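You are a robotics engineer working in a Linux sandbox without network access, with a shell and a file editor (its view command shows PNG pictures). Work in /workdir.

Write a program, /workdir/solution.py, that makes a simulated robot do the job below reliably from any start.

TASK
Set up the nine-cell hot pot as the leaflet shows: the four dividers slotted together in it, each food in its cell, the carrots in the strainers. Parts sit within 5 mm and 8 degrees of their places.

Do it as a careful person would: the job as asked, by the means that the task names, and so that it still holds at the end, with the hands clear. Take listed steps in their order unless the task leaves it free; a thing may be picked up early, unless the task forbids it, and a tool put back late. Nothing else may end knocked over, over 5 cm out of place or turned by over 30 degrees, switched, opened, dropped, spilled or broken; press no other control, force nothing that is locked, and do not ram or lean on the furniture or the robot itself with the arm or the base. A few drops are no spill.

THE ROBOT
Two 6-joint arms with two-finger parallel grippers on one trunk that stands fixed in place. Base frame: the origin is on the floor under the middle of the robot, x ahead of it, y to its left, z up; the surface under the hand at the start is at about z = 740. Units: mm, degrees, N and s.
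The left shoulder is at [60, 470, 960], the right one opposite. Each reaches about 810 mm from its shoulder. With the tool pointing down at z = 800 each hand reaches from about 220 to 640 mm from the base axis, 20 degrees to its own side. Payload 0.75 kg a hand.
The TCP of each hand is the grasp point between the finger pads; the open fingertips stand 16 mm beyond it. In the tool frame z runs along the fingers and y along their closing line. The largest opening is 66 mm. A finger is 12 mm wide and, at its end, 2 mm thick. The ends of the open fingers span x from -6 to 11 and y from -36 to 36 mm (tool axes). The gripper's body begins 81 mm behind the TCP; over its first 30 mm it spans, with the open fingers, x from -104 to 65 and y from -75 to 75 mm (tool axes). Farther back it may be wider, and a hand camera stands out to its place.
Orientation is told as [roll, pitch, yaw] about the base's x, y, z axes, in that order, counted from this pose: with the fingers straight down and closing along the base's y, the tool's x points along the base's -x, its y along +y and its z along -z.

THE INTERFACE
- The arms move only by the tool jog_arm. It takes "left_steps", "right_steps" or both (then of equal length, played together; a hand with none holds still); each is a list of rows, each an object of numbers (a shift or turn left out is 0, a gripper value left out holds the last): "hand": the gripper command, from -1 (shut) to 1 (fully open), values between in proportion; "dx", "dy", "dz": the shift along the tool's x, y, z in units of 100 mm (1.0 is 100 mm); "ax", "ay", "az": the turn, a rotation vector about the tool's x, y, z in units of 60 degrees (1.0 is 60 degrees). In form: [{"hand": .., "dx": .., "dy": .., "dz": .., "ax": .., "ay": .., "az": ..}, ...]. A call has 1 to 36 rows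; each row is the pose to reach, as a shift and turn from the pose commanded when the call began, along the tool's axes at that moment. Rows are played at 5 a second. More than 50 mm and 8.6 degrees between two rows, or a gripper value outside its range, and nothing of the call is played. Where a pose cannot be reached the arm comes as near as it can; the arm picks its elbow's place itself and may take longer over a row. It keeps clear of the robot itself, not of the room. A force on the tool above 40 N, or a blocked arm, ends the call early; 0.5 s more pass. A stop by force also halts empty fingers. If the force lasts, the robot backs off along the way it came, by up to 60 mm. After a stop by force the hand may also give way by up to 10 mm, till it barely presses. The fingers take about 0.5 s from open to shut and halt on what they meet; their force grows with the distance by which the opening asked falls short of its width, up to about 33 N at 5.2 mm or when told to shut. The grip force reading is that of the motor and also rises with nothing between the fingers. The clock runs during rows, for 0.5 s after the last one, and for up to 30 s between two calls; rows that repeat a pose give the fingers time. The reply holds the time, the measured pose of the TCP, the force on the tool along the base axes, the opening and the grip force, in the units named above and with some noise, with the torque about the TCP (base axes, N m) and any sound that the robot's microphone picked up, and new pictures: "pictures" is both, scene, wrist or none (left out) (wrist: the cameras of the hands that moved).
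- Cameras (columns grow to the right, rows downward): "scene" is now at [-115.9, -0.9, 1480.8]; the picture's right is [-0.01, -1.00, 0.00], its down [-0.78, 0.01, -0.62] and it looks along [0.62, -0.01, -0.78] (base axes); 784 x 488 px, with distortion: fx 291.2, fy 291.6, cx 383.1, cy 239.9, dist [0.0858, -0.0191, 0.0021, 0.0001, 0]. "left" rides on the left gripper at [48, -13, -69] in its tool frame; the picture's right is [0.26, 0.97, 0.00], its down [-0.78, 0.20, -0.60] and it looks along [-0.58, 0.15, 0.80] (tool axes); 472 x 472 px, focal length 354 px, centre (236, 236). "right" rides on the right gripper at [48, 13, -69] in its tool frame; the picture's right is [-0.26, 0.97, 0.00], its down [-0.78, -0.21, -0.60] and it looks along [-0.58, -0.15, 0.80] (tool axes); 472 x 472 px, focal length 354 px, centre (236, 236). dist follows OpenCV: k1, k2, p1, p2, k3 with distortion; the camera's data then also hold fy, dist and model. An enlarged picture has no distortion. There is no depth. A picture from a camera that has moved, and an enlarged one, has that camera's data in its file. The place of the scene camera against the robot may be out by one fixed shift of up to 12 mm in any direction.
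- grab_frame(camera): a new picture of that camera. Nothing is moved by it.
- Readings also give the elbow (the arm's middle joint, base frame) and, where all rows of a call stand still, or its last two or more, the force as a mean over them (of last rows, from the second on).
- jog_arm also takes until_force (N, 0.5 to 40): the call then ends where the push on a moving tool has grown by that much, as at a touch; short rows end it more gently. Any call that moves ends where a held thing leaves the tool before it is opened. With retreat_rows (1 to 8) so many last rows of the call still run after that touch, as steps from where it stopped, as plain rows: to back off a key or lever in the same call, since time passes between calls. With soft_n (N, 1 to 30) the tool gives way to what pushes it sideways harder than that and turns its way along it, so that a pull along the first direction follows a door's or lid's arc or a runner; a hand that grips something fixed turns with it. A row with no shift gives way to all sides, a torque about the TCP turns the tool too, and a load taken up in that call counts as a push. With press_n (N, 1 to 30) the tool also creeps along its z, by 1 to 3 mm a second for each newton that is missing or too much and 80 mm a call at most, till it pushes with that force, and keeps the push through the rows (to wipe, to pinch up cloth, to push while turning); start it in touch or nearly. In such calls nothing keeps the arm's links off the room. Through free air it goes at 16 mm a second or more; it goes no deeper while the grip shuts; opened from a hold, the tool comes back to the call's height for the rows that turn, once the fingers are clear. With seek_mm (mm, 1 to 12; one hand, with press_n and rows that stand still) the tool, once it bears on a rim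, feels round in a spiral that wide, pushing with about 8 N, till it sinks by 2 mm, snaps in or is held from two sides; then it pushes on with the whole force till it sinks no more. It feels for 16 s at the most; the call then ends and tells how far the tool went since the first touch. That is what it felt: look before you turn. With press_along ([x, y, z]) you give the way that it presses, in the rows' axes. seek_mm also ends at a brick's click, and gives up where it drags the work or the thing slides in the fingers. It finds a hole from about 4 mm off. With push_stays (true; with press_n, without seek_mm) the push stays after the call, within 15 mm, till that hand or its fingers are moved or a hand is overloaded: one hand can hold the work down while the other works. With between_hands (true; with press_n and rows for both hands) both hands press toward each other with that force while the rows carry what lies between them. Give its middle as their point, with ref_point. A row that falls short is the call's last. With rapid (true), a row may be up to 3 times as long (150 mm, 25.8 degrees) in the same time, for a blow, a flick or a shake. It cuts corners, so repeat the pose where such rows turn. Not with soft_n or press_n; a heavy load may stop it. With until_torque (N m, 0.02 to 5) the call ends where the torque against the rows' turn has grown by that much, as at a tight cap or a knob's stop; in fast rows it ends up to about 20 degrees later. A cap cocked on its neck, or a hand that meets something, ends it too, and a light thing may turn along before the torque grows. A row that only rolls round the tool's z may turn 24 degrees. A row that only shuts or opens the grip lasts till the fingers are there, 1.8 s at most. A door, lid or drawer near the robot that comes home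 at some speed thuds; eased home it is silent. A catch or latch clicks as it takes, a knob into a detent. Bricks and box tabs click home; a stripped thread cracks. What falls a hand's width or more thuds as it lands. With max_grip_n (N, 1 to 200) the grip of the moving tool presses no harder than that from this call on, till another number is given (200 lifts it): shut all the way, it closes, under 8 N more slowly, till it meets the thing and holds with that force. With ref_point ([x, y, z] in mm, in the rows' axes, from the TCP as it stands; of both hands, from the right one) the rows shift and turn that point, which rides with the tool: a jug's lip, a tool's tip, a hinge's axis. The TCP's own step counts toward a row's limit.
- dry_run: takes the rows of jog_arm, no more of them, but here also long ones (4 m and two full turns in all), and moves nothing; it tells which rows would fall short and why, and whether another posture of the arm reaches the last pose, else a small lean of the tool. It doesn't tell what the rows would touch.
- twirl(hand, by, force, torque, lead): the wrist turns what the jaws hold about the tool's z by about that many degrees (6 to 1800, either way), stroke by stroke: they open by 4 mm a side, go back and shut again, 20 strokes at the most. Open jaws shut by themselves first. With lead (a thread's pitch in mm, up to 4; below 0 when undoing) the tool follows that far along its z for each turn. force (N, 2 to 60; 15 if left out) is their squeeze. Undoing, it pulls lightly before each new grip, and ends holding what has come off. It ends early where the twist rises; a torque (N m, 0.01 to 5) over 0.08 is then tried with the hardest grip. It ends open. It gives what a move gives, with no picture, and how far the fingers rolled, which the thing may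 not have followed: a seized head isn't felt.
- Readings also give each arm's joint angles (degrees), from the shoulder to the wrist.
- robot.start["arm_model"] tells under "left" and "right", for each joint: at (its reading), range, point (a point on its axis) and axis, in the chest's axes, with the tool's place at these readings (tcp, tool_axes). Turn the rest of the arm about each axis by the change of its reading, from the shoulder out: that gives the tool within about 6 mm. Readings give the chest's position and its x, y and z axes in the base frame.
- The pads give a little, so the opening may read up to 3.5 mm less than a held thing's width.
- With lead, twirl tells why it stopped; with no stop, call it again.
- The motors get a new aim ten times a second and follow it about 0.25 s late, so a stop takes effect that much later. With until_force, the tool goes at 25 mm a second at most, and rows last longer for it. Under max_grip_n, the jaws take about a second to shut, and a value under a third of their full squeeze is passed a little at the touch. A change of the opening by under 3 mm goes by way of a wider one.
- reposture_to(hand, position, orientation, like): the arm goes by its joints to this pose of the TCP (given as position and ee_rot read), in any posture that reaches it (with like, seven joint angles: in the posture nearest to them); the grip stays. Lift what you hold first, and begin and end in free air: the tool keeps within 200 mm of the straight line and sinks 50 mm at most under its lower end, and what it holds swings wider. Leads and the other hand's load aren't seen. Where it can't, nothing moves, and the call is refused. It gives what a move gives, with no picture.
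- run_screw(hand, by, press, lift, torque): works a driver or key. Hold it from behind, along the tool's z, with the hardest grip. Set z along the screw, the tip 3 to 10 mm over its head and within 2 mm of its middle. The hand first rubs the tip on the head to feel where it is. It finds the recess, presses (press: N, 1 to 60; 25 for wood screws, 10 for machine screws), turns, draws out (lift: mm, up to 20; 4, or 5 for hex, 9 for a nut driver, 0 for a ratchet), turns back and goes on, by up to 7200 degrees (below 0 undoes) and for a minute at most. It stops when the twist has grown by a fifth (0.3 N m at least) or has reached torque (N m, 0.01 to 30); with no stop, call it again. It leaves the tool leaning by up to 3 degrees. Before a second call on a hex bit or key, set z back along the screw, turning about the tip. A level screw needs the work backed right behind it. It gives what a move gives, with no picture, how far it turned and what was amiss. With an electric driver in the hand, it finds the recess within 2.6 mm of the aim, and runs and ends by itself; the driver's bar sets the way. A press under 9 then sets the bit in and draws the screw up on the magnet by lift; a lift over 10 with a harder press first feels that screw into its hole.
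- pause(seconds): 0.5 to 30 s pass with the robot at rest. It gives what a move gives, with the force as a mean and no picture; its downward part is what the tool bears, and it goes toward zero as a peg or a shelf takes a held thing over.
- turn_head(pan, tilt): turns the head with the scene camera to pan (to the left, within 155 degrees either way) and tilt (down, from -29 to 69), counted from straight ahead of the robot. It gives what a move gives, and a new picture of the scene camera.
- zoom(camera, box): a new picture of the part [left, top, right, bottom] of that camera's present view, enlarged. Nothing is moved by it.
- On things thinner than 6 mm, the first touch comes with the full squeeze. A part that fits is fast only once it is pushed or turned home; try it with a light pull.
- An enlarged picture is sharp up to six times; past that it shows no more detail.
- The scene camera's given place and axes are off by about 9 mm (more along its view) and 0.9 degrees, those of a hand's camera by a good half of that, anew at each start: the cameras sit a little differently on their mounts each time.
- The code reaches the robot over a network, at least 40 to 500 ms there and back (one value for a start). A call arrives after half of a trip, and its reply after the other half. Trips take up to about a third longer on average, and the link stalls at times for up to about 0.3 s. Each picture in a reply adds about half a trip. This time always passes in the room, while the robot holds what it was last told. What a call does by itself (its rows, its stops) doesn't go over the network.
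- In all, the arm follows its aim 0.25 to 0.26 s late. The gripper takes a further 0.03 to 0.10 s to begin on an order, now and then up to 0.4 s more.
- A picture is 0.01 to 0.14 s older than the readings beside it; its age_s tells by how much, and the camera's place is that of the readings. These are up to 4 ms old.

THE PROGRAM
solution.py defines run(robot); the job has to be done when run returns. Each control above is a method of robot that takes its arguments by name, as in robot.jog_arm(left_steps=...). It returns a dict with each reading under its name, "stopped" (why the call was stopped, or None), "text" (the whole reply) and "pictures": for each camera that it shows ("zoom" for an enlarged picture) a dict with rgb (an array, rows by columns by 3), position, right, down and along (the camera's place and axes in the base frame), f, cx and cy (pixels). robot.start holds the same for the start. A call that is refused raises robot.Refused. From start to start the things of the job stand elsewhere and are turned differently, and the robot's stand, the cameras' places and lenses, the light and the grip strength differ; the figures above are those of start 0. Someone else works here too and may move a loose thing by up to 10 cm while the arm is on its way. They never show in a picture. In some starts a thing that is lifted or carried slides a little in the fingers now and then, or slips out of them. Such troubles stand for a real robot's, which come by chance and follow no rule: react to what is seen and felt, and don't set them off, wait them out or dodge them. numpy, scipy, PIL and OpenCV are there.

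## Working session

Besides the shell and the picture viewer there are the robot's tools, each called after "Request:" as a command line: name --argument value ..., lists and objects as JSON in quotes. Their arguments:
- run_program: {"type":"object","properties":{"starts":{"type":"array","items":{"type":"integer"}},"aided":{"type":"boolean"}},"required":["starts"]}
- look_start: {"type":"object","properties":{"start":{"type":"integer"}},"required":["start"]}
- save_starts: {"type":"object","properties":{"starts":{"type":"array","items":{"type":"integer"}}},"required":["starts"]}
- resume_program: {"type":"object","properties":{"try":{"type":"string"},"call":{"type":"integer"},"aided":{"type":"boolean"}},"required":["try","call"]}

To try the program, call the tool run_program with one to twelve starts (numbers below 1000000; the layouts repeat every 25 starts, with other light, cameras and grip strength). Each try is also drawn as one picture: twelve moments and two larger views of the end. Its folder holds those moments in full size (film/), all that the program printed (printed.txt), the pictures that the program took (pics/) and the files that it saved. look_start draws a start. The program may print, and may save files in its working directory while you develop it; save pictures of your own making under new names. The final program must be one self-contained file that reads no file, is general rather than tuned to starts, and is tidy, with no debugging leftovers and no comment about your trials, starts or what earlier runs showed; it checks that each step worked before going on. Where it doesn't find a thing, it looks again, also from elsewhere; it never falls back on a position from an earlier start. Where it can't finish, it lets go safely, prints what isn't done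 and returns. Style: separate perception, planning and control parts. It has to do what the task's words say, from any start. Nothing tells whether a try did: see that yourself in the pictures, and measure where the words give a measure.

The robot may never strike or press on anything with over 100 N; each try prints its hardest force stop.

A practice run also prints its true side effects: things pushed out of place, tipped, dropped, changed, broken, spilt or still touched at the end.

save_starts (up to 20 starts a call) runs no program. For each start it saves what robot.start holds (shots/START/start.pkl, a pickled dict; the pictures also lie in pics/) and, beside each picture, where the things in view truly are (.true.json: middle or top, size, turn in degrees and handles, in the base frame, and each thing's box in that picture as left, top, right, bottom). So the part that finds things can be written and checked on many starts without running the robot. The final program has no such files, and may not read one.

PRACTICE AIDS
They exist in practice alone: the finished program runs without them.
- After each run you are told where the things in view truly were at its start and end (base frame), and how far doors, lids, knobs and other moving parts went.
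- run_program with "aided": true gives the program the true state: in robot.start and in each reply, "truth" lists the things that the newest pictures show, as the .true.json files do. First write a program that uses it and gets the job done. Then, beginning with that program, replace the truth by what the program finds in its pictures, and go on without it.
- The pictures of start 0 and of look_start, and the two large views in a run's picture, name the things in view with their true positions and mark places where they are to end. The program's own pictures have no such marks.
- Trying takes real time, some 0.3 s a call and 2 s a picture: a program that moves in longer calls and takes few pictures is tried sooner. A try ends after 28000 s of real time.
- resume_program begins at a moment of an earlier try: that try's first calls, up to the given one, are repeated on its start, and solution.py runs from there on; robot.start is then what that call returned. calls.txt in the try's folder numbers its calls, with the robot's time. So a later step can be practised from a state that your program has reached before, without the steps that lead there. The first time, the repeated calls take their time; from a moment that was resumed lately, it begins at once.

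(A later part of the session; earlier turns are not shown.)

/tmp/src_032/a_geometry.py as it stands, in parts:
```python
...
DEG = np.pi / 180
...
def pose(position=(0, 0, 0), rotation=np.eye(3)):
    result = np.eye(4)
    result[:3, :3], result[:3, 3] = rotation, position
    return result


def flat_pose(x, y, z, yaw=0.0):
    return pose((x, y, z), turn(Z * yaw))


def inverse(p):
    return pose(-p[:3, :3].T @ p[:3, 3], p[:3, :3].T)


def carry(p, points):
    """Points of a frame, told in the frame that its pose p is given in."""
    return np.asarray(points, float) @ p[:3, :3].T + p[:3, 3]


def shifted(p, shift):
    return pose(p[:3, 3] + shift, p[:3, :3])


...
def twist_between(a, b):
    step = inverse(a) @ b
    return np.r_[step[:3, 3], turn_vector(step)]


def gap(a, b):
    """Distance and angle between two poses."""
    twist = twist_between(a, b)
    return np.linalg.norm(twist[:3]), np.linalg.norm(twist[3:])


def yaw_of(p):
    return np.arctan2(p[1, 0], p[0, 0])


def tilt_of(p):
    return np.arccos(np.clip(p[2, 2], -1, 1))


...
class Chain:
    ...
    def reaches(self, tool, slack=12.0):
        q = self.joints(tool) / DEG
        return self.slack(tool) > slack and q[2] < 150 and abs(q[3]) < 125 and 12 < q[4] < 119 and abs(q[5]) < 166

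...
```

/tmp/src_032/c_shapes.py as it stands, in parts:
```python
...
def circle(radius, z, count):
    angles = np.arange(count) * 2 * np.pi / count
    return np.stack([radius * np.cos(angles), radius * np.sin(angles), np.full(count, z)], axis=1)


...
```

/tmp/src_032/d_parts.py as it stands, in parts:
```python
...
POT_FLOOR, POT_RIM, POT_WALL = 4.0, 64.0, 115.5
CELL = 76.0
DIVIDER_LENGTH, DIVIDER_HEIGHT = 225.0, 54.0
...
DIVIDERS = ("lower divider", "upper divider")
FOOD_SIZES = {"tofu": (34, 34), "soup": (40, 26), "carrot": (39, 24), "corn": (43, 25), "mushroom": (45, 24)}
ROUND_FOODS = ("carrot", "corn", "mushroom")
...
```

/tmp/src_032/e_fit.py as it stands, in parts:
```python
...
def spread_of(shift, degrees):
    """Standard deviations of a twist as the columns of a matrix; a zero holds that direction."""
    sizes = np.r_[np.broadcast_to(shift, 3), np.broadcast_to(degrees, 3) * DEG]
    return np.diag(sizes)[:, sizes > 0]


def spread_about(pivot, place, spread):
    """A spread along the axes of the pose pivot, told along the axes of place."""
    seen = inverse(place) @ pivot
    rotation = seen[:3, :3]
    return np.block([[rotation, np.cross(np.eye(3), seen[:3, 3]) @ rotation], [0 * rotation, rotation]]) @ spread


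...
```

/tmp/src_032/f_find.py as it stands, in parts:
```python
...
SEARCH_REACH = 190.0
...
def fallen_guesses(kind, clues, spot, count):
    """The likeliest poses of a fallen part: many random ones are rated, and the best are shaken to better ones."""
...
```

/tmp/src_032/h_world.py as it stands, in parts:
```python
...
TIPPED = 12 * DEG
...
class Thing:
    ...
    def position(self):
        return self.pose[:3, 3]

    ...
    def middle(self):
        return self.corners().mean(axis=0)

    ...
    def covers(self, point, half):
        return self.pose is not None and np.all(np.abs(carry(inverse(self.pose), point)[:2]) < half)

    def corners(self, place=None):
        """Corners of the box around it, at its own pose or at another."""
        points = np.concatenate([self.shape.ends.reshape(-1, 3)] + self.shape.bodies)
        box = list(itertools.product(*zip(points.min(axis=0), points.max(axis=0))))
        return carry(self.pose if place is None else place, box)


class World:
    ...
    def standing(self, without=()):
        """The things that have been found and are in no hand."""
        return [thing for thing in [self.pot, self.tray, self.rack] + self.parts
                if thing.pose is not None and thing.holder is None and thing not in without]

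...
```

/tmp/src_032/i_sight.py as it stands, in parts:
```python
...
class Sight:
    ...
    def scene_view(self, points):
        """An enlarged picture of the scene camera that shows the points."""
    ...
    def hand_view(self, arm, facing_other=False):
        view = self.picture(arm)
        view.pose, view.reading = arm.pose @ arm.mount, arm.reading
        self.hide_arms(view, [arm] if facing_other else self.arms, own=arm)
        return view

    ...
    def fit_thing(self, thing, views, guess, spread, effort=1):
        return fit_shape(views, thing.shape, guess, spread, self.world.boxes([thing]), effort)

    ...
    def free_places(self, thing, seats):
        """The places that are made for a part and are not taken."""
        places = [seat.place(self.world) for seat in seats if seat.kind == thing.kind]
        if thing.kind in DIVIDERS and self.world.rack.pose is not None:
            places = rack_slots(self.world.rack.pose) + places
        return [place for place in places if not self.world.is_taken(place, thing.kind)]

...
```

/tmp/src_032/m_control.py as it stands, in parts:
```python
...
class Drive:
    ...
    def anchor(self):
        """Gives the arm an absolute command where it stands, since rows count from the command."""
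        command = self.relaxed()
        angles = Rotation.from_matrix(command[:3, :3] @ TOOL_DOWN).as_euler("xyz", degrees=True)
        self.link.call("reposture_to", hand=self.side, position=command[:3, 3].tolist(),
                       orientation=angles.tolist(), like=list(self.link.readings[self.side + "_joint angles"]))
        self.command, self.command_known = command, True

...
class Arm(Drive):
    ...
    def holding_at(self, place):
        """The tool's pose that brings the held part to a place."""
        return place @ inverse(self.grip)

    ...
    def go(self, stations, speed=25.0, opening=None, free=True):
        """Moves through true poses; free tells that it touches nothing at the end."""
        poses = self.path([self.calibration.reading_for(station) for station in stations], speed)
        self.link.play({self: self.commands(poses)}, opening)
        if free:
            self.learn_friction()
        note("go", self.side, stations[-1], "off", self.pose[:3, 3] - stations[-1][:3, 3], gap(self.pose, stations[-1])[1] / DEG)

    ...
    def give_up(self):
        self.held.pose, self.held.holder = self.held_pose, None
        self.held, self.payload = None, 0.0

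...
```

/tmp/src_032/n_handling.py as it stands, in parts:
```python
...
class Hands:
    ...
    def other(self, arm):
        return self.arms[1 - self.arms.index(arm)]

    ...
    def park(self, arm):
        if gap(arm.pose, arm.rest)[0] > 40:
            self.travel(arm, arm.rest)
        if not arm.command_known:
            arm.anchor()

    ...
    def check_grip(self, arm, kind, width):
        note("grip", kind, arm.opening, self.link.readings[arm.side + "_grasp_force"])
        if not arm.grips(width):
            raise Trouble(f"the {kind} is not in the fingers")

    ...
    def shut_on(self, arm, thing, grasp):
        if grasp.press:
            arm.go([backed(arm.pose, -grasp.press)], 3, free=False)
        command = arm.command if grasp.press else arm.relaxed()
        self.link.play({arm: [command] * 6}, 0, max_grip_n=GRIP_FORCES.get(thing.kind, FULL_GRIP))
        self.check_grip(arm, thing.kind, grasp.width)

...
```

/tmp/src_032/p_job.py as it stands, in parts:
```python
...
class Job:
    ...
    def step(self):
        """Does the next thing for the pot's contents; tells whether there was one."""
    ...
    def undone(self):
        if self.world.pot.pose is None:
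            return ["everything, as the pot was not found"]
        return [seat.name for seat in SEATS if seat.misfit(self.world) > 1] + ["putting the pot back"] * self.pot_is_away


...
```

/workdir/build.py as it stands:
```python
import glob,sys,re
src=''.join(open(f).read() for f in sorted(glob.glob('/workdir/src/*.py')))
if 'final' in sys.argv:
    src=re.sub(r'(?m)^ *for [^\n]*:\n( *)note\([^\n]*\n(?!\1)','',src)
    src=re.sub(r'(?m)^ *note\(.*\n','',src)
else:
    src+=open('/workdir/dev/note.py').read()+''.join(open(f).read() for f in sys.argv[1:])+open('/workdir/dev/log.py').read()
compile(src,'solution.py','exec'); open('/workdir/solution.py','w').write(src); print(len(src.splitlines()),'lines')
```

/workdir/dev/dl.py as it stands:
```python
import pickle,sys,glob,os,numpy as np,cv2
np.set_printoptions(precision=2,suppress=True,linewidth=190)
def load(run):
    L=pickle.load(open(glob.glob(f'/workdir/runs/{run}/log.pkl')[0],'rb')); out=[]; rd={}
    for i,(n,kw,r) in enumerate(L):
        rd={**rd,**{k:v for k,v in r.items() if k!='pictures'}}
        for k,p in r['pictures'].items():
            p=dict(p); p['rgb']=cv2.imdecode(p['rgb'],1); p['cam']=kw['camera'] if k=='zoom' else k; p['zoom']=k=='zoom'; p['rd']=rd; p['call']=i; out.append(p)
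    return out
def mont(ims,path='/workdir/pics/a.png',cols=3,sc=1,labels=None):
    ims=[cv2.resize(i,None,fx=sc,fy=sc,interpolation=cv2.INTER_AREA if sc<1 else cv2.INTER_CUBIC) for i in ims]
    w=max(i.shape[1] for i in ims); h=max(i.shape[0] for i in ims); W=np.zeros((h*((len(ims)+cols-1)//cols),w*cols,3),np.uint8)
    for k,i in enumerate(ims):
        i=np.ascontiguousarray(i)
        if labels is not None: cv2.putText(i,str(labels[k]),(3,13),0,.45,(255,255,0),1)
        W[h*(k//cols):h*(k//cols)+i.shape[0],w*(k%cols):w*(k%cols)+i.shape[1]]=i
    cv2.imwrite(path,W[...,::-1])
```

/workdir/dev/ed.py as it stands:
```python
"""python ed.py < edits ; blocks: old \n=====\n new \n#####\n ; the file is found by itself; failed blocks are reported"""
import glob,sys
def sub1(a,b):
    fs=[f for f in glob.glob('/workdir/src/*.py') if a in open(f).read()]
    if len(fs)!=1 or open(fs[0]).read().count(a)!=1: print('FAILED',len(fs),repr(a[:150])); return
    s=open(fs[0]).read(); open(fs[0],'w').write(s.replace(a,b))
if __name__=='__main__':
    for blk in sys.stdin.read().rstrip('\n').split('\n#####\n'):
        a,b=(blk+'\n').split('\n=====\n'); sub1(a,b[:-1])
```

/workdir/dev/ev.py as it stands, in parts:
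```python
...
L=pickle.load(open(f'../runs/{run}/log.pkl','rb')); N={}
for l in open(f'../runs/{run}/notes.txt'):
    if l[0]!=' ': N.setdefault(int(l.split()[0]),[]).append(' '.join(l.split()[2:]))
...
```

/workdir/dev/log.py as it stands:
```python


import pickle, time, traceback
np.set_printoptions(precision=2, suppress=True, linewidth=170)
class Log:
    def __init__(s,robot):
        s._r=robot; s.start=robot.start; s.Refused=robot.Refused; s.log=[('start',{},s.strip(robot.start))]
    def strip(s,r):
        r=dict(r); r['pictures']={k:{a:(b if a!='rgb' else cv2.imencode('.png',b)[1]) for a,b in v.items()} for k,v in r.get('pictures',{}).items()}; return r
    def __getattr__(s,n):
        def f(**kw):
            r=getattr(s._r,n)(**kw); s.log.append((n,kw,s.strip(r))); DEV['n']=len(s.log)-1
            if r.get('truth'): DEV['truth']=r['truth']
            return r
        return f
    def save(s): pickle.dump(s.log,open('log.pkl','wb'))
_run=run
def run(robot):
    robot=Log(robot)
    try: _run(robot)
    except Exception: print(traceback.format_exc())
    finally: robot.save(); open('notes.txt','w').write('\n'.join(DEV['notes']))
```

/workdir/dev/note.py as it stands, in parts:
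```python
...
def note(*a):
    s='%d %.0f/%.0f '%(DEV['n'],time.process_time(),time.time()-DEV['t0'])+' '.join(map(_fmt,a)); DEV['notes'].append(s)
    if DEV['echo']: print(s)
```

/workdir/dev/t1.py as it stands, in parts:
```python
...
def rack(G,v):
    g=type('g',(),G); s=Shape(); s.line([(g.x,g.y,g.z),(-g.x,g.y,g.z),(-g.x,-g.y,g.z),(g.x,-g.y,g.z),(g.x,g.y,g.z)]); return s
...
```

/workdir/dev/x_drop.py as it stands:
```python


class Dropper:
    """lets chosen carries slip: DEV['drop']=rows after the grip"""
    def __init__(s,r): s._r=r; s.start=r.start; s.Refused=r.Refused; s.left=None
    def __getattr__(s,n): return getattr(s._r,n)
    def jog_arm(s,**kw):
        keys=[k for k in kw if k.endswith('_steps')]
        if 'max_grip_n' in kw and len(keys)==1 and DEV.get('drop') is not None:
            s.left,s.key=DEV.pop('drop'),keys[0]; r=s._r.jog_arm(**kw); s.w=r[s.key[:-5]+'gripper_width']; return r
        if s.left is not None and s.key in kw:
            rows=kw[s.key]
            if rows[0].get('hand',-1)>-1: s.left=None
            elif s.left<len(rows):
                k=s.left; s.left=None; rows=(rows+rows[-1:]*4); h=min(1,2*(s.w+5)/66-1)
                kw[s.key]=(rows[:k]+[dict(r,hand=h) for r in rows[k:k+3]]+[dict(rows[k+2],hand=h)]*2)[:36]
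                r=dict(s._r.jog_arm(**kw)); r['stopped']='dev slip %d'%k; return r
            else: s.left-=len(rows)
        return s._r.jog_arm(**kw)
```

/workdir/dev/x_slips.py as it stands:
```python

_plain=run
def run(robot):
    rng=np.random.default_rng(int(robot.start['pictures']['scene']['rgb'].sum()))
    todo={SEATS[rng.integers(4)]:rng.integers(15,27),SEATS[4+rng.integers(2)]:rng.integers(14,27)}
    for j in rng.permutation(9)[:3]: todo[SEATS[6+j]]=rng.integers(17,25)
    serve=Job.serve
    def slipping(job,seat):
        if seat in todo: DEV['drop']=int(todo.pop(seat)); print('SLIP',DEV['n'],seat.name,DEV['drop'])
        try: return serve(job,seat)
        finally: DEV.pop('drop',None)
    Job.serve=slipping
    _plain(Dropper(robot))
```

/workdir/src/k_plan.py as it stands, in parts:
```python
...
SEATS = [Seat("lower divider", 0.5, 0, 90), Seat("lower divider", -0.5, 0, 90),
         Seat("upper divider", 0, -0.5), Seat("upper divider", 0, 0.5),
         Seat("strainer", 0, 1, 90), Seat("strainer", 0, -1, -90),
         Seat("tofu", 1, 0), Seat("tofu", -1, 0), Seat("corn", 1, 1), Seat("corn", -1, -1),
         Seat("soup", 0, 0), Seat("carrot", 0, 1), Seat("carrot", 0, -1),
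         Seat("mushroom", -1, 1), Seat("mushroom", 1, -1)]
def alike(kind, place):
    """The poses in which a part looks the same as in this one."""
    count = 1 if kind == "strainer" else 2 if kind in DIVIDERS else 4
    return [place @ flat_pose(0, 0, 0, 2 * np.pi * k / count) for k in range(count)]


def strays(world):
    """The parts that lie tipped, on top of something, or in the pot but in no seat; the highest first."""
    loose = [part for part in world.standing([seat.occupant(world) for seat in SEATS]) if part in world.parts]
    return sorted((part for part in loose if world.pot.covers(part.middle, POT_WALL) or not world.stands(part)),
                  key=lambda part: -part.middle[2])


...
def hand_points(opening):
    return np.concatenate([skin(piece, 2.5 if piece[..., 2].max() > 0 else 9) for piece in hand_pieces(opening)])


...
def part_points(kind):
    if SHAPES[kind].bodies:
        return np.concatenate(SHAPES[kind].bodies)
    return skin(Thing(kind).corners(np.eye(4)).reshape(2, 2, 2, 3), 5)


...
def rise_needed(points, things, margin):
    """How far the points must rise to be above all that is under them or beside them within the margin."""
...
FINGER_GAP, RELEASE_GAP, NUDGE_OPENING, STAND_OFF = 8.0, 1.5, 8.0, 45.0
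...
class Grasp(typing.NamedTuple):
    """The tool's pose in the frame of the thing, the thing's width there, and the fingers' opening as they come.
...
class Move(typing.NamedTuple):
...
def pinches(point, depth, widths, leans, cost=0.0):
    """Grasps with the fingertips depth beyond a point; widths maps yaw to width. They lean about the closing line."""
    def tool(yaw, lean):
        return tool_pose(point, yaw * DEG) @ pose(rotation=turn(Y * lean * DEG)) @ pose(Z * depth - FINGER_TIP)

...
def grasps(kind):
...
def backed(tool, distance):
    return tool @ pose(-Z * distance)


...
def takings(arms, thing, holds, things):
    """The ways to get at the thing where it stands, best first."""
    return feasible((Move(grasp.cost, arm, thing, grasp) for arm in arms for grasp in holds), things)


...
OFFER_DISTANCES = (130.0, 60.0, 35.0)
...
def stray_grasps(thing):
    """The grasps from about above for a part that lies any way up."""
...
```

```bash
cd /workdir/dev; for s in 2; do grep -E "TROUBLE|move |found|handover|offered|no move" ../runs/033_start$s/notes.txt | cut -c1-170 | head -70; done; tail -5 ../runs/033_start2/notes.txt | cut -c1-200
```

```text
64 33/139 move the lower divider at cell (+0.5, +0) left 0.24 lower divider [487.7 278.3 776.8 0.1 0.0 -25.6] [2.8 -0.0 25.0 0.0 0.0 -0.0] 2 [370.3 -5.5 771.0 -0.0 -0.0 -
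71 34/151 TROUBLE the move was stopped: dev slip 11
87 43/181 found lower divider Fit(q0.74 s175 n0.5 w0.65) [435.3 155.5 741.1] 90.15
87 44/181 move rescue lower divider left 23.00 lower divider [435.3 155.5 741.1 -89.9 0.1 -39.5] [72.2 -18.0 0.0 -90.0 0.0 0.1] 54.00 None
93 44/193 TROUBLE the move was stopped: stopped in row 9 (left hand): the held thing left the tool; the commanded pose is now the measured one
109 53/220 found lower divider Fit(q0.74 s168 n0.7 w0.68) [434.7 154.3 741.2] 90.02
109 53/220 move rescue lower divider left 23.00 lower divider [434.7 154.3 741.2 -90.0 0.0 -39.5] [72.2 -18.0 0.0 -90.0 0.0 0.0] 54.00 None
115 57/235 handover lower divider 4.92 [-2.8 0.0 25.0 0.0 0.0 180.0] [431.9 17.7 962.2 -45.0 15.1 180.0]
116 57/239 TROUBLE the move was stopped: stopped in row 12 (left hand): the held thing left the tool; the commanded pose is now the measured one
133 69/271 found lower divider Fit(q0.73 s176 n0.4 w0.64) [412.9 138.8 741.2] 89.55
133 70/272 move rescue lower divider left 23.11 lower divider [412.9 138.8 741.2 -89.6 0.2 -6.6] [77.7 -18.0 0.0 90.0 0.0 179.8] 54.00 None
139 72/284 handover lower divider 7.32 [-2.8 0.0 25.0 0.0 0.0 180.0] [422.6 21.3 968.8 -60.6 -14.8 -175.8]
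140 72/291 TROUBLE the move was stopped: stopped in row 36 (left hand): the held thing left the tool; the commanded pose is now the measured one
156 81/318 found lower divider Fit(q0.69 s130 n1.0 w0.53) [538.4 -16.2 774.9] 93.46
156 82/318 move rescue lower divider right 9.50 lower divider [538.4 -16.2 774.9 86.4 -17.0 -170.7] [-4.7 8.2 0.0 -90.0 0.0 -133.0] 54.00 None
161 85/330 handover lower divider 12.98 [51.6 0.0 24.7 0.0 5.0 180.0] [466.7 -42.3 991.9 34.6 33.9 145.4]
165 85/342 offered lower divider Fit(q0.57 s38 n3.1 w0.48) [5.0 -1.3 2.3 4.2 -0.3 -4.2]
167 85/344 offered lower divider Fit(q0.51 s35 n3.2 w0.42) [2.3 -0.4 1.8 4.4 -0.0 -4.5]
222 93/431 move the lower divider at cell (-0.5, +0) left 0.08 lower divider [518.3 341.8 776.3 0.1 -0.1 -25.7] [2.8 -0.0 25.0 0.0 0.0 -0.0] 2 [289.6 -6.1 771.0 0.0 0.0 -
239 95/460 move the upper divider at cell (+0, -0.5) left 0.88 upper divider [472.4 246.5 777.1 0.0 0.1 -25.5] [2.2 0.0 25.2 0.0 -5.0 0.0] 2 [327.3 -44.4 771.0 0.0 0.0 -0
257 98/490 move the upper divider at cell (+0, +0.5) left 0.34 upper divider [502.5 309.8 777.1 -0.1 0.1 -25.5] [2.8 0.0 25.0 0.0 0.0 0.0] 2 [328.0 31.6 771.0 0.0 0.0 -0.
275 102/519 move the strainer at cell (+0, +1) right 13.08 strainer [703.1 -323.9 740.0 0.0 0.0 -96.0] [28.5 0.0 93.6 0.0 -25.0 90.0] 12 [515.0 -80.0 740.0 0.0 0.0 -6.0]
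291 105/545 move the strainer at cell (+0, +1) right 3.82 strainer [514.8 -79.6 740.0 0.0 0.0 -6.3] [29.1 0.0 93.6 0.0 -20.0 0.0] 14 [328.4 69.6 744.0 0.0 -0.0 89.5]
308 107/569 move the strainer at cell (+0, -1) right 11.48 strainer [701.4 -207.3 740.0 0.0 0.0 -102.9] [28.5 -1.1 93.5 0.0 -35.0 90.0] 12 [326.9 -82.4 744.0 0.0 0.0 -90.
314 107/577 TROUBLE the move was stopped: dev slip 13
328 117/602 found strainer Fit(q0.72 s112 n0.7 w0.65) [535.3 -56.5 757.4] 130.72
328 117/602 move rescue strainer right 5.50 strainer [534.4 -96.6 788.2 9.2 48.6 -79.6] [7.2 -0.0 15.5 0.0 39.0 180.0] 58.00 None
333 118/613 handover strainer 9.82 [28.5 2.8 93.0 0.0 0.0 90.0] [390.3 -86.4 959.4 -89.9 -51.1 -12.6]
337 119/622 offered strainer Fit(q0.76 s38 n0.6 w0.57) [-2.3 -0.0 0.3 -0.5 -0.3 -0.8]
339 119/625 offered strainer Fit(q0.71 s38 n0.1 w0.50) [0.2 -0.2 -0.1 -0.1 -0.1 0.1]
352 121/646 move the strainer at cell (+0, -1) left 4.14 strainer [475.0 159.8 740.0 0.0 0.0 -53.1] [29.1 0.0 93.6 0.0 -20.0 0.0] 14 [326.9 -82.4 744.0 0.0 0.0 -90.6]
367 123/667 move the tofu at cell (+1, +0) right 6.00 tofu [531.5 -186.7 743.5 0.0 0.0 -2.5] [2.8 0.0 32.0 0.0 0.0 0.0] 34 [403.7 -7.1 744.0 0.0 0.0 -0.6]
374 124/677 TROUBLE the move was stopped: dev slip 12
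388 134/705 found tofu Fit(q0.82 s32 n1.6 w0.50) [469.0 -77.0 756.9] 0.00
388 135/706 move the tofu at cell (+1, +0) right 6.85 tofu [602.0 -258.1 743.5 0.0 0.0 5.5] [1.7 0.0 32.2 0.0 -5.0 0.0] 34 [403.6 -7.1 744.0 0.0 0.0 -0.5]
403 140/735 no move the tofu at cell (-1, +0)
403 141/736 move the corn at cell (+1, +1) right 35.22 corn [460.5 -186.4 743.5 0.0 0.0 -0.2] [-1.0 -1.0 23.7 0.0 -20.0 45.0] 43 [404.4 68.9 744.0 0.0 0.0 -0.5]
408 141/745 TROUBLE the move was stopped: stopped in row 10 (right hand): the held thing left the tool; the commanded pose is now the measured one
422 154/774 found corn Fit(q0.83 s61 n0.3 w0.77) [459.9 -186.7 756.1] 0.00
422 158/778 no move the tofu at cell (-1, +0)
422 159/779 move the corn at cell (+1, +1) right 35.53 corn [530.8 -328.9 743.5 0.0 0.0 -0.2] [-1.0 -1.0 23.7 0.0 -20.0 45.0] 43 [404.4 68.9 744.0 -0.0 0.0 -0.6]
436 164/809 no move the tofu at cell (-1, +0)
436 166/810 move the corn at cell (-1, -1) right 24.34 corn [459.9 -186.7 743.5 0.0 0.0 -142.0] [-2.0 2.0 23.5 0.0 0.0 135.0] 43 [250.9 -81.7 744.0 -0.0 0.0 -0.6]
442 166/822 TROUBLE the move was stopped: dev slip 13
456 178/854 found corn Fit(q0.69 s43 n1.9 w0.61) [379.4 -146.2 752.6] 0.00
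456 182/859 no move the tofu at cell (-1, +0)
456 189/865 no move the corn at cell (-1, -1)
456 190/866 move the soup at cell (+0, +0) right 19.76 soup [531.1 -257.8 743.5 0.0 0.0 -0.5] [2.8 0.0 24.0 0.0 0.0 0.0] 40 [327.6 -6.4 744.0 -0.0 0.0 -0.5]
471 195/896 no move the tofu at cell (-1, +0)
471 202/903 no move the corn at cell (-1, -1)
471 203/905 move the carrot at cell (+0, +1) right 33.33 carrot [602.2 -187.0 743.5 0.0 0.0 -0.2] [-0.3 -0.3 23.8 0.0 -15.0 45.0] 39 [328.3 69.6 748.0 -0.0 0.0 -0.5]
485 209/933 no move the tofu at cell (-1, +0)
485 217/942 no move the corn at cell (-1, -1)
485 218/944 move the carrot at cell (+0, -1) right 31.10 carrot [459.6 -328.5 743.5 0.0 0.0 -0.2] [0.0 2.8 23.5 0.0 0.0 90.0] 39 [326.8 -82.4 748.0 -0.0 0.0 -0.5]
499 225/970 no move the tofu at cell (-1, +0)
499 232/978 no move the corn at cell (-1, -1)
499 233/979 move the mushroom at cell (-1, +1) right 30.62 mushroom [460.3 -257.6 743.5 0.0 0.0 -6.1] [2.0 2.0 21.0 0.0 0.0 45.0] 45 [252.3 70.3 744.0 -0.0 0.0 -0.5]
505 233/991 TROUBLE the move was stopped: dev slip 15
519 248/1023 found mushroom Fit(q0.75 s62 n1.9 w0.60) [363.7 -101.9 813.7] 9.48
519 248/1023 move rescue mushroom right 0.25 mushroom [363.7 -103.9 801.4 5.4 -7.8 -122.9] [-1.8 0.5 17.2 0.0 -6.2 165.0] 45 None
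532 256/1050 no move the tofu at cell (-1, +0)
532 263/1057 no move the corn at cell (-1, -1)
532 264/1058 move the mushroom at cell (-1, +1) right 33.69 mushroom [356.3 -238.7 740.0 0.0 0.0 -122.5] [0.0 2.8 21.0 0.0 0.0 90.0] 45 [252.3 70.3 744.0 -0.0 0.0 -0.5]
546 270/1087 no move the tofu at cell (-1, +0)
546 277/1094 no move the corn at cell (-1, -1)
546 278/1095 move the mushroom at cell (+1, -1) right 35.15 mushroom [602.0 -329.3 743.5 0.0 0.0 7.8] [2.0 2.0 21.0 0.0 0.0 45.0] 45 [402.8 -83.1 744.0 -0.0 0.0 -0.5]
560 284/1121 no move the tofu at cell (-1, +0)
560 292/1128 no move the corn at cell (-1, -1)
564 297/1141 no move the tofu at cell (-1, +0)
564 304/1148 no move the corn at cell (-1, -1)
      carrot [326.3 -82.0 748.0 -0.0 0.0 -0.5] inpot [-0.6 -75.6 8.0 -0.0 0.0 0.0]
      mushroom [404.4 -81.6 744.0 0.0 -0.0 -0.7] inpot [77.5 -74.5 4.0 0.0 -0.0 -0.1]
      mushroom [253.1 71.3 744.0 0.0 -0.0 -3.9] inpot [-75.2 77.0 4.0 0.0 -0.0 -3.3]
564 297/1141 no move the tofu at cell (-1, +0)
564 304/1148 no move the corn at cell (-1, -1)
```

```bash
cd /workdir/dev; python ed.py <<'E'
def roomy_spot(world, thing):
    """The spot near a food in the pot at which the fingers have most room beside it; None if they have none."""
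    things = world.standing([thing])
    width, height = FOOD_SIZES[thing.kind]
    yaws = range(0, 180, 45 if thing.kind in ROUND_FOODS else 90)
    hands = [carry(grasp.tool, hand_points(width + FINGER_GAP)) for grasp in pinches(Z * height, 9, dict.fromkeys(yaws, width), (0,))]
    here = flat_pose(*thing.position, yaw_of(world.pot.pose))
    steps = sorted(itertools.product(range(-36, 37, 3), range(-36, 37, 3), (0,)), key=np.linalg.norm)
    places = [here @ pose(step) for step in steps
              if all(rise_needed(carry(here, part_points(thing.kind) + share * np.array(step)), things, 0) < 1 for share in (1, 0.5))]
    for margin, place in itertools.product((7, 5, 3.5), places):
        if any(rise_needed(carry(place, hand), things, margin) < -1.5 for hand in hands):
            return place[:3, 3]
    return None


def plan_rescue(world, arms, thing):
    """The next move toward getting hold of a stray part: taking it, nudging it, or taking out a divider beside it."""
    if move := next(takings(arms, thing, stray_grasps(thing), world.standing([thing])), None):
        return move
    if thing.kind not in FOOD_SIZES or not world.pot.covers(thing.middle, POT_WALL):
        return None
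    if not thing.is_tipped and (spot := roomy_spot(world, thing)) is not None:
        return plan_nudge(world, arms, thing, spot)
    for seat in SEATS:
        divider = seat.occupant(world)
        if seat.kind == "upper divider" and divider and divider.covers(thing.middle, (DIVIDER_LENGTH, CELL)):
            return next(takings(arms, divider, grasps(divider.kind), world.standing()), None)
    return None
=====
def free_shifts(world, thing):
    """The shifts by which a part slides over its floor and meets nothing, the shortest first."""
    things, body, shifts = world.standing([thing]), carry(thing.pose, part_points(thing.kind)), []
    outward = (body - thing.middle) * (1, 1, 0)
    body += 3 * Z - 2.5 * outward / (1e-6 + np.linalg.norm(outward, axis=1, keepdims=True))
    for way in circle(4, 0, 24) @ world.pot.pose[:3, :3].T:
        shifts += itertools.takewhile(lambda shift: rise_needed(body + shift, things, 1) < 0, np.outer(range(1, 21), way))
    return sorted(shifts, key=np.linalg.norm)


def plan_draw(world, arms, thing):
    """A nudge of a part that lies flat, to where the fingers have room beside it; None if there is no such place."""
    if tilt_of(thing.pose) > TIPPED and not (thing.kind in DIVIDERS and abs(thing.pose[2, 1]) > np.cos(TIPPED)):
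        return None
    width = FOOD_SIZES[thing.kind][0] if thing.kind in FOOD_SIZES else DIVIDER_HEIGHT
    yaws = range(0, 180, 180 if thing.kind in DIVIDERS else 22 if thing.kind in ROUND_FOODS else 90)
    holds = pinches(np.zeros(3), 9 if thing.kind in FOOD_SIZES else -2, dict.fromkeys(yaws, width), (0,))
    hands = [carry(top_of(thing) @ grasp.tool, hand_points(width + FINGER_GAP)[::2]) for grasp in holds]
    for margin, shift in itertools.product((14, 7, 5, 3.5), free_shifts(world, thing)):
        if any(rise_needed(hand + shift, world.standing([thing]), margin) < -1.5 for hand in hands):
            return plan_nudge(world, arms, thing, shifted(thing.pose, shift))
    return None


def plan_clearing(world, arms, food):
    """A way to take out the upper divider beside a food in the pot, so that the fingers get room."""
    for seat in SEATS:
        divider = seat.occupant(world)
        if seat.kind == "upper divider" and divider and divider.covers(food.middle, (POT_WALL, CELL)):
            return next(takings(arms, divider, stray_grasps(divider), world.standing([divider])), None)
    return None


def plan_rescue(world, arms, thing):
    """The next move toward getting hold of a part that lies awkwardly: taking it, or first making room for that."""
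    take = next(takings(arms, thing, stray_grasps(thing), world.standing([thing])), None)
    lopsided = take and take.grasp.press and abs(take.grasp.tool[0, 3]) > 30
    if thing.kind == "strainer" or take and not lopsided:
        return take
    return plan_draw(world, arms, thing) or (take if thing.kind in DIVIDERS else plan_clearing(world, arms, thing))
#####
def plan_nudge(world, arms, thing, spot):
    """A way to draw a food to a spot in the pot with the fingertips on its top, as the fingers have no room beside it."""
    place = flat_pose(*spot[:2], thing.position[2], yaw_of(thing.pose if thing.kind in ROUND_FOODS else world.pot.pose))
    goal = min(alike(thing.kind, place), key=lambda turned: gap(turned, thing.pose)[1])
    top, things = FOOD_SIZES[thing.kind][1], world.standing([thing])
    for point in [Z * top, *circle(5, top, 8)]:
        touches = pinches(point, 0, dict.fromkeys(range(0, 360, 15), 0), range(-20, 21, 5))
        for move in takings(arms, thing, [touch._replace(opening=NUDGE_OPENING) for touch in touches], things):
=====
def top_of(thing):
    """A level frame on top of a part, over its middle."""
    return flat_pose(*thing.middle[:2], thing.corners()[:, 2].max(), yaw_of(thing.pose))


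def plan_nudge(world, arms, thing, goal):
    """A way to draw a part to a goal with the fingertips on its top, where the fingers have no room beside it."""
    top, things = inverse(thing.pose) @ top_of(thing), world.standing([thing])
    for point in [np.zeros(3), *circle(5, 0, 8)]:
        touches = pinches(point, 0, dict.fromkeys(range(0, 360, 15), 0), range(-20, 21, 5))
        for move in takings(arms, thing, [Grasp(top @ touch.tool, 0, NUDGE_OPENING, touch.cost) for touch in touches], things):
#####
    if seat.kind in FOOD_SIZES and seat.occupant(world):
        return plan_nudge(world, arms, seat.occupant(world), seat.place(world)[:3, 3])
    seated = [other.occupant(world) for other in SEATS]
    candidates = [thing for thing in world.standing(seated + strays(world)) if thing.kind == seat.kind]
    candidates = [seat.occupant(world)] if seat.occupant(world) else candidates
    if not candidates:
        return None
    ways = placings(arms, candidates[0], grasps(seat.kind), [seat.place(world)], world.standing([seat.occupant(world)]))
=====
    occupant = seat.occupant(world)
    if occupant and seat.kind in FOOD_SIZES:
        return plan_nudge(world, arms, occupant, seat.nearest_place(world, occupant))
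    seated = [other.occupant(world) for other in SEATS]
    candidates = [occupant] if occupant else [thing for thing in world.standing(seated + strays(world)) if thing.kind == seat.kind]
    if not candidates:
        return None
    ways = placings(arms, candidates[0], grasps(seat.kind), [seat.place(world)], world.standing([occupant]), 8)
#####
                 for thing in candidates for arm in {way.arm.side: way.arm for way in ways}.values()]
=====
                 for thing in candidates for arm in {way.arm.side: way.arm for way in ways}.values()]
    if ways and not any(moves) and not occupant:
        moves = [plan_rescue(world, arms, thing) for thing in candidates]
#####
    def misfit(self, world):
        """How far its part is off, as a share of what the task allows."""
        thing = self.occupant(world)
        if thing is None:
            return np.inf
        distance, angle = min((gap(thing.pose, place) for place in alike(self.kind, self.place(world))), key=lambda g: g[1])
        return max(distance / 5, (tilt_of(thing.pose) if self.kind in ROUND_FOODS else angle) / (8 * DEG))
=====
    def nearest_place(self, world, thing):
        """Of the poses in which a part sits well here, the one that it is turned from least."""
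        if self.kind in ROUND_FOODS:
            return flat_pose(*self.place(world)[:3, 3], yaw_of(thing.pose))
        return min(alike(self.kind, self.place(world)), key=lambda place: gap(thing.pose, place)[1])

    def misfit(self, world):
        """How far its part is off, as a share of what the task allows."""
        thing = self.occupant(world)
        if thing is None:
            return np.inf
        distance, angle = gap(thing.pose, self.nearest_place(world, thing))
        return max(distance / 5, angle / (8 * DEG))
#####
def can_work_at(arm, tool):
    return arm.reaches(tool, 3) and arm.reaches(shifted(tool, Z * 90), 3)
=====
def can_work_at(arm, tool, slack=3):
    return arm.reaches(tool, slack) and arm.reaches(shifted(tool, Z * 90), slack)
#####
def placings(arms, thing, holds, goals, things):
    """The ways to set the thing down at one of the goals with one of the grasps, best first."""
=====
def placings(arms, thing, holds, goals, things, slack):
    """The ways to set the thing down at one of the goals with one of the grasps and reach to spare, best first."""
#####
        if can_work_at(arm, tool):
            drop
=====
        if can_work_at(arm, tool, slack):
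            drop
#####
arm.width, arm.width, 0)], goals, world.standing())
=====
arm.width, arm.width, 0)], goals, world.standing(), 0)
#####
        """Updates where a part in one hand is as the other hand sees it; tells whether it is there."""
        spread = spread_about(giver.pose, giver.held_pose, spread_of(6, (2, 8, 2)))
        fit = self.fit_thing(giver.held, [self.hand_view(taker, facing_other=True)], giver.held_pose, spread, 6)
        note("offered", giver.held.kind, fit, twist_between(giver.pose, giver.holding_at(fit.pose)))
=====
        """Updates where a part that is held out to the other hand is; tells whether it is there.

        The taker's camera does that best, but it would see a divider edge-on.
        """
        thing, guess = giver.held, giver.held_pose
        view = self.scene_view(thing.corners(guess)) if thing.kind in DIVIDERS else self.hand_view(taker, facing_other=True)
        spread = spread_of(3 if thing.kind in DIVIDERS else 6, (1.5, 8, 1.5))
        fit = self.fit_thing(thing, [view], guess, spread_about(giver.pose, guess, spread), 6)
        note("offered", giver.held.kind, fit, twist_between(giver.pose, giver.holding_at(fit.pose)))
#####
            self.shut_on(taker, thing, grasp)
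            giver.give_up()
=====
            with contextlib.suppress(Trouble):  # the new grip may draw the part out of the old one
                self.shut_on(taker, thing, grasp)
            self.check_grip(taker, thing.kind, grasp.width)
            giver.give_up()
#####
            empty.go([backed(empty.pose, OFFER_DISTANCES[0])], 10)
            self.park(empty)
=====
            empty.go([backed(empty.pose, OFFER_DISTANCES[0])], 10)
            for arm in self.arms:
                arm.anchor()
            self.park(empty)
#####
        return [seat.name for seat in SEATS if seat.misfit(self.world) > 1] + ["putting the pot back"] * self.pot_is_away
=====
        away = self.home is not None and gap(self.home, self.world.pot.pose)[0] > 50
        return [seat.name for seat in SEATS if seat.misfit(self.world) > 1] + ["putting the pot back"] * away
E
cat lib.py | head -20; cat note.py; cat tplan.py | head -40; grep -n "world" ../runs/033_start2/notes.txt | head -30 | cut -c1-50 | tr '\n' ';'
```

```text
import glob,sys,time
sys.path.insert(0,'/workdir/dev')
for _f in sorted(glob.glob('/workdir/src/*.py')): exec(compile(open(_f).read(),_f,'exec'))
exec(open('/workdir/dev/note.py').read()); DEV['echo']=True
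from dl import *
def rd(p,s): r=p['rd']; return pose(r[s+'_position'],Rotation.from_euler('xyz',r[s+'_ee_rot'],degrees=True).as_matrix()@TOOL_DOWN)
def draw(view,shape,place,im=None,S=1,boxes=(),gamma=.8):
    if im is None:
        im=(255*(view.rgb/255)**gamma).astype('u1'); im[(view.blocked>0)]//=2
        im=cv2.resize(im,None,fx=S,fy=S,interpolation=cv2.INTER_CUBIC)
    pr=Probe(view,shape,place,spread_of(.01,.01),boxes)
    if len(pr.ends)==0: return im
    m,s,t=pr.match(place[None],0)
    for e,k in zip(view.project(carry(place,pr.ends)),s[0]/pr.weight):
        a=((e[0]*.8+e[1]*.2+.5)*S-.5)*16; b=((e[0]*.2+e[1]*.8+.5)*S-.5)*16
        cv2.line(im,tuple(a.astype(int)),tuple(b.astype(int)),(255,255,0) if k>.3 else (255,0,0),1,cv2.LINE_AA,4)
    return im
def tw(t): return np.r_[t[:3],t[3:]/DEG]
def P6(p): return np.r_[p[:3,3],Rotation.from_matrix(p[:3,:3]).as_euler('xyz',degrees=True)]


import time
DEV=dict(t0=time.time(),n=0,notes=[],echo=False)
def _fmt(a):
    f=lambda v:'['+' '.join('%.1f'%x for x in v)+']'
    if isinstance(a,Fit): return 'Fit(q%.2f s%.0f n%.1f w%.2f)'%(a.quality,a.support,np.linalg.norm(a.state),a.weakest)
    if isinstance(a,World): return ''.join('\n      %s %s'%(t.kind,_fmt(t.pose))+(' inpot '+_fmt(inverse(a.pot.pose)@t.pose) if a.pot.covers(t.position,120) else '') for t in a.standing())
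    if isinstance(a,np.ndarray):
        if a.shape==(4,4): return f(np.r_[a[:3,3],Rotation.from_matrix(a[:3,:3]@(TOOL_DOWN if a[2,2]<0 else np.eye(3))).as_euler('xyz',degrees=True)])
        if a.shape==(6,): return f(np.r_[a[:3],a[3:]/DEG])
        return f(a.ravel())
    if isinstance(a,(float,np.floating)): return '%.2f'%a
    return str(a)
def note(*a):
    s='%d %.0f/%.0f '%(DEV['n'],time.process_time(),time.time()-DEV['t0'])+' '.join(map(_fmt,a)); DEV['notes'].append(s)
    if DEV['echo']: print(s)
from hv import *
LAY=pickle.load(open('lay.pkl','rb'))
class R: start=pickle.load(open('../shots/0/start.pkl','rb'))
def mkworld(s):
    J=Job(R); W=J.world; sc=tscene(LAY[s]); 
    for k,p in sc:
        if k=='pot': W.pot.pose=p
        else: next(t for t in W.parts if t.kind==k and t.pose is None).pose=p@flat_pose(0,0,0,np.pi/2*(k in FOOD_SIZES))
    d=[p for k,p in sc if k in DIVIDERS]; W.rack.pose=flat_pose(*np.mean(d,0)[:2,3],740,yaw_of(d[0]))
    f=np.array([p[:3,3] for k,p in sc if k in FOOD_SIZES]); c=f.mean(0); z=(f-c)@[1,1j,0]; W.tray.pose=flat_pose(*c[:2],740,np.angle(-np.sum(z**4))/4)
    return J
if __name__=='__main__':
  for s in map(int,sys.argv[1:]):
    J=mkworld(s); W=J.world; home=W.pot.pose
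    g,h=plan_slide(W,J.arms,WORKPLACE); note('START',s,'slide',home,g,*[x.tool for x in h]); W.move(W.pot,g)
    for seat in SEATS:
        for _ in range(3):
            if seat.occupant(W): break
            m=plan_move(W,J.arms,seat)
            if m is None: note('NONE',seat.name); break
            note(seat.name,m.arm.side,m.cost,'from',m.thing.pose@m.grasp.tool,'to',m.goal@m.grasp.tool,'drop',release_height(m.goal@m.grasp.tool,m.grasp.width,W.standing([m.thing]))); m.thing.pose=m.goal
    g,h=plan_slide(W,J.arms,home); note('back',g)
69:15 23/49 world ;143:51 31/119 world ;205:79 36/162 world ;259:101 46/202 world ;319:125 62/253 world ;377:148 74/301 world ;480:209 91/413 world ;658:320 108/584 world ;765:380 125/685 world ;840:414 143/753 world ;917:448 167/830 world ;1041:511 235/998 world ;1153:564 293/1137 world ;
```

```bash
cd /workdir/dev; export OMP_NUM_THREADS=1 OPENBLAS_NUM_THREADS=1; cat > wn.py <<'E'
"""wn.py RUN call: plan on from the world noted at (or before) that call, assuming that every move works"""
from lib import *
import re
class R: start=pickle.load(open('../shots/0/start.pkl','rb'))
def world_at(run,call):
    J=Job(R); W=J.world; blk=None; on=False
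    for l in open(f'../runs/{run}/notes.txt'):
        if l[0]!=' ':
            on=' world ' in l and int(l.split()[0])<=call
            if on: blk=[]
        elif on: blk.append(l)
    for l in blk:
        k=l.split('[')[0].strip(); v=np.array(l.split('[')[1].split(']')[0].split(),float)
        next(t for t in [W.pot,W.tray,W.rack]+W.parts if t.kind==k and t.pose is None).pose=pose(v[:3],Rotation.from_euler('xyz',v[3:],degrees=True).as_matrix())
    return J
def play(J,n=12):
    W=J.world; H=J.hands; J.calibrated=True; J.pot_is_away=True; J.workplace=W.pot.pose; J.tries['search']=9
    def nudge(arm,thing,touch,goal): thing.pose=goal
    def put(arm,goal): t=arm.held; arm.give_up(); t.pose=goal; note('put',t.kind,goal)
    def hand(g,grasp,place): t=g.held; g.give_up(); H.other(g).take(t,grasp)
    H.nudge=nudge; H.pick=lambda arm,thing,grasp: arm.take(thing,grasp); H.put=put; H.hand_over=hand
    for _ in range(n):
        if not J.step(): break
    return J.undone()
if __name__=='__main__': print(play(world_at(sys.argv[1],int(sys.argv[2]))))
E
(python wn.py 033_start2 999 | cut -c1-220 > /tmp/a.txt &  python wn.py 033_start1 567 | cut -c1-220 > /tmp/b.txt; wait); cat /tmp/a.txt /tmp/b.txt
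```

```text
0 3/2 move the tofu at cell (-1, +0) right 26.54 tofu [468.8 -77.3 740.0 0.0 0.0 -106.8] [0.0 0.4 32.3 0.0 -15.0 -90.0] 34 [251.6 -5.7 744.0 0.0 0.0 -90.5]
0 3/2 put tofu [251.6 -5.7 744.0 0.0 0.0 -90.5]
0 3/2 misfit the tofu at cell (-1, +0) 0.00
0 13/13 move the corn at cell (-1, -1) right 7.87 corn [379.4 -146.5 740.0 0.0 0.0 33.7] [7.9 -4.6 29.4 0.0 20.0 -30.0] 43 None
0 13/13 misfit the corn at cell (-1, -1) inf
0 13/13 put corn [250.9 -81.7 744.0 0.0 0.0 29.5]
[]
0 19/19 move rescue corn right 3.33 upper divider [334.8 -40.9 771.6 -0.8 -0.1 0.1] [2.8 0.0 32.0 0.0 0.1 0.0] 2 None
0 19/19 misfitTraceback (most recent call last):
  File "/workdir/src/m_control.py", line 34, in call
    reply = getattr(self.robot, name)(**arguments)
            ~~~~~~~^^^^^^^^^^^^^^^^^^
AttributeError: type object 'R' has no attribute 'jog_arm'

During handling of the above exception, another exception occurred:

Traceback (most recent call last):
  File "/workdir/dev/wn.py", line 25, in <module>
    if __name__=='__main__': print(play(world_at(sys.argv[1],int(sys.argv[2]))))
                                   ~~~~^^^^^^^^^^^^^^^^^^^^^^^^^^^^^^^^^^^^^^^^
  File "/workdir/dev/wn.py", line 23, in play
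    if not J.step(): break
           ~~~~~~^^
  File "/workdir/src/p_job.py", line 130, in step
    self.free_hand(holder)
    ~~~~~~~~~~~~~~^^^^^^^^
  File "/workdir/src/p_job.py", line 97, in free_hand
    self.hands.set_aside(arm)
    ~~~~~~~~~~~~~~~~~~~~^^^^^
  File "/workdir/src/n_handling.py", line 215, in set_aside
    self.park(self.other(arm))
    ~~~~~~~~~^^^^^^^^^^^^^^^^^
  File "/workdir/src/n_handling.py", line 29, in park
    self.travel(arm, arm.rest)
    ~~~~~~~~~~~^^^^^^^^^^^^^^^
  File "/workdir/src/n_handling.py", line 22, in travel
    arm.go(route(self.world, arm, goal, opening or 0), 20 if arm.held else 28, opening)
    ~~~~~~^^^^^^^^^^^^^^^^^^^^^^^^^^^^^^^^^^^^^^^^^^^^^^^^^^^^^^^^^^^^^^^^^^^^^^^^^^^^^
  File "/workdir/src/m_control.py", line 214, in go
    self.link.play({self: self.commands(poses)}, opening)
    ~~~~~~~~~~~~~~^^^^^^^^^^^^^^^^^^^^^^^^^^^^^^^^^^^^^^^
  File "/workdir/src/m_control.py", line 48, in play
    reply = self.call("jog_arm", **steps, **options)
  File "/workdir/src/m_control.py", line 35, in call
    except self.robot.Refused as refusal:
           ^^^^^^^^^^^^^^^^^^
AttributeError: type object 'R' has no attribute 'Refused'
```

```bash
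cd /workdir/dev; export OMP_NUM_THREADS=1 OPENBLAS_NUM_THREADS=1; python ed.py <<'E'
            return next(takings(arms, divider, stray_grasps(divider), world.standing([divider])), None)
=====
            arm = nearest_arm(arms, world.rack.position)
            return next(takings([arm], divider, stray_grasps(divider), world.standing([divider])), None)
#####
def viewpoint(arm, point, yaw, height):
=====
def nearest_arm(arms, point):
    return min(arms, key=lambda arm: np.linalg.norm(point - arm.chain.shoulder))


def viewpoint(arm, point, yaw, height):
#####
                arm = min(self.arms, key=lambda arm: np.linalg.norm(spot - arm.chain.shoulder))
=====
                arm = nearest_arm(self.arms, spot)
#####
        guesses = fallen_guesses(thing.kind, clues, spot, 12) + self.free_places(thing, seats)
=====
        guesses = fallen_guesses(thing.kind, clues, spot, 12)
        guesses += [place for place in self.free_places(thing, seats) if np.linalg.norm(place[:2, 3] - spot[:2]) < SEARCH_REACH]
E
grep -n "SEARCH_REACH" ../src/*.py | head -3; python wn.py 033_start1 567 | cut -c1-220
```

```text
../src/f_find.py:9:SEARCH_REACH = 190.0
../src/f_find.py:174:    places = tumbled(kind, spot, SEARCH_REACH, 150000, random)[:, None]
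../src/i_sight.py:312:        guesses += [place for place in self.free_places(thing, seats) if np.linalg.norm(place[:2, 3] - spot[:2]) < SEARCH_REACH]
0 20/20 move rescue corn left 4.30 upper divider [334.8 -40.9 771.6 -0.8 -0.1 0.1] [2.8 0.0 32.0 0.0 0.1 0.0] 2 None
0 20/20 misfit
0 20/20 put upper divider [568.0 263.2 777.0 0.0 0.0 28.0]
0 39/39 move rescue corn right 0.00 corn [416.2 -85.2 744.0 0.0 0.0 85.8] [2.0 -2.0 40.8 0.0 0.0 -45.0] 0 [416.2 -61.2 744.0 0.0 0.0 85.8]
0 39/39 misfit
0 42/42 move rescue corn right 7.28 corn [416.2 -61.2 744.0 0.0 0.0 85.8] [0.0 -2.8 25.5 0.0 0.0 -90.0] 43 None
0 42/42 misfit
0 44/44 put corn [315.0 -320.0 740.0 0.0 0.0 90.1]
0 44/45 move the upper divider at cell (+0, -0.5) left 3.17 upper divider [568.0 263.2 777.0 0.0 0.0 28.0] [2.2 0.0 25.2 0.0 -5.0 0.0] 2 [332.0 -41.7 771.0 0.0 0.0 0.1]
0 44/45 put upper divider [332.0 -41.7 771.0 0.0 0.0 0.1]
0 44/45 misfit the upper divider at cell (+0, -0.5) 0.00
0 46/46 move the corn at cell (-1, -1) right 24.79 corn [315.0 -320.0 740.0 0.0 0.0 90.1] [2.0 2.0 23.5 0.0 0.0 45.0] 43 [256.0 -79.8 744.0 0.0 0.0 0.1]
0 46/46 put corn [256.0 -79.8 744.0 0.0 0.0 0.1]
0 46/46 misfit the corn at cell (-1, -1) 0.00
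0 47/47 move the mushroom at cell (+1, -1) right 32.47 mushroom [557.7 -331.3 743.5 0.0 0.0 5.5] [2.0 2.0 21.0 0.0 0.0 45.0] 45 [408.0 -79.6 744.0 0.0 0.0 0.1]
0 47/47 put mushroom [408.0 -79.6 744.0 0.0 0.0 0.1]
0 47/47 misfit the mushroom at cell (+1, -1) 0.00
[]
```

```bash
cd /workdir/dev; export OMP_NUM_THREADS=1 OPENBLAS_NUM_THREADS=1; (python tplan.py 0 1 2 3 4 5 6 7 8 9 10 11 12 > /tmp/a.txt & python tplan.py 13 14 15 16 17 18 19 20 21 22 23 24 > /tmp/b.txt; wait); cat /tmp/a.txt /tmp/b.txt | grep -c NONE; cat /tmp/a.txt /tmp/b.txt | grep -c back; cd ..; python build.py dev/x_drop.py dev/x_slips.py; rm -rf /tmp/src_034; cp -r src /tmp/src_034
```

```text
0
25
2765 lines
```

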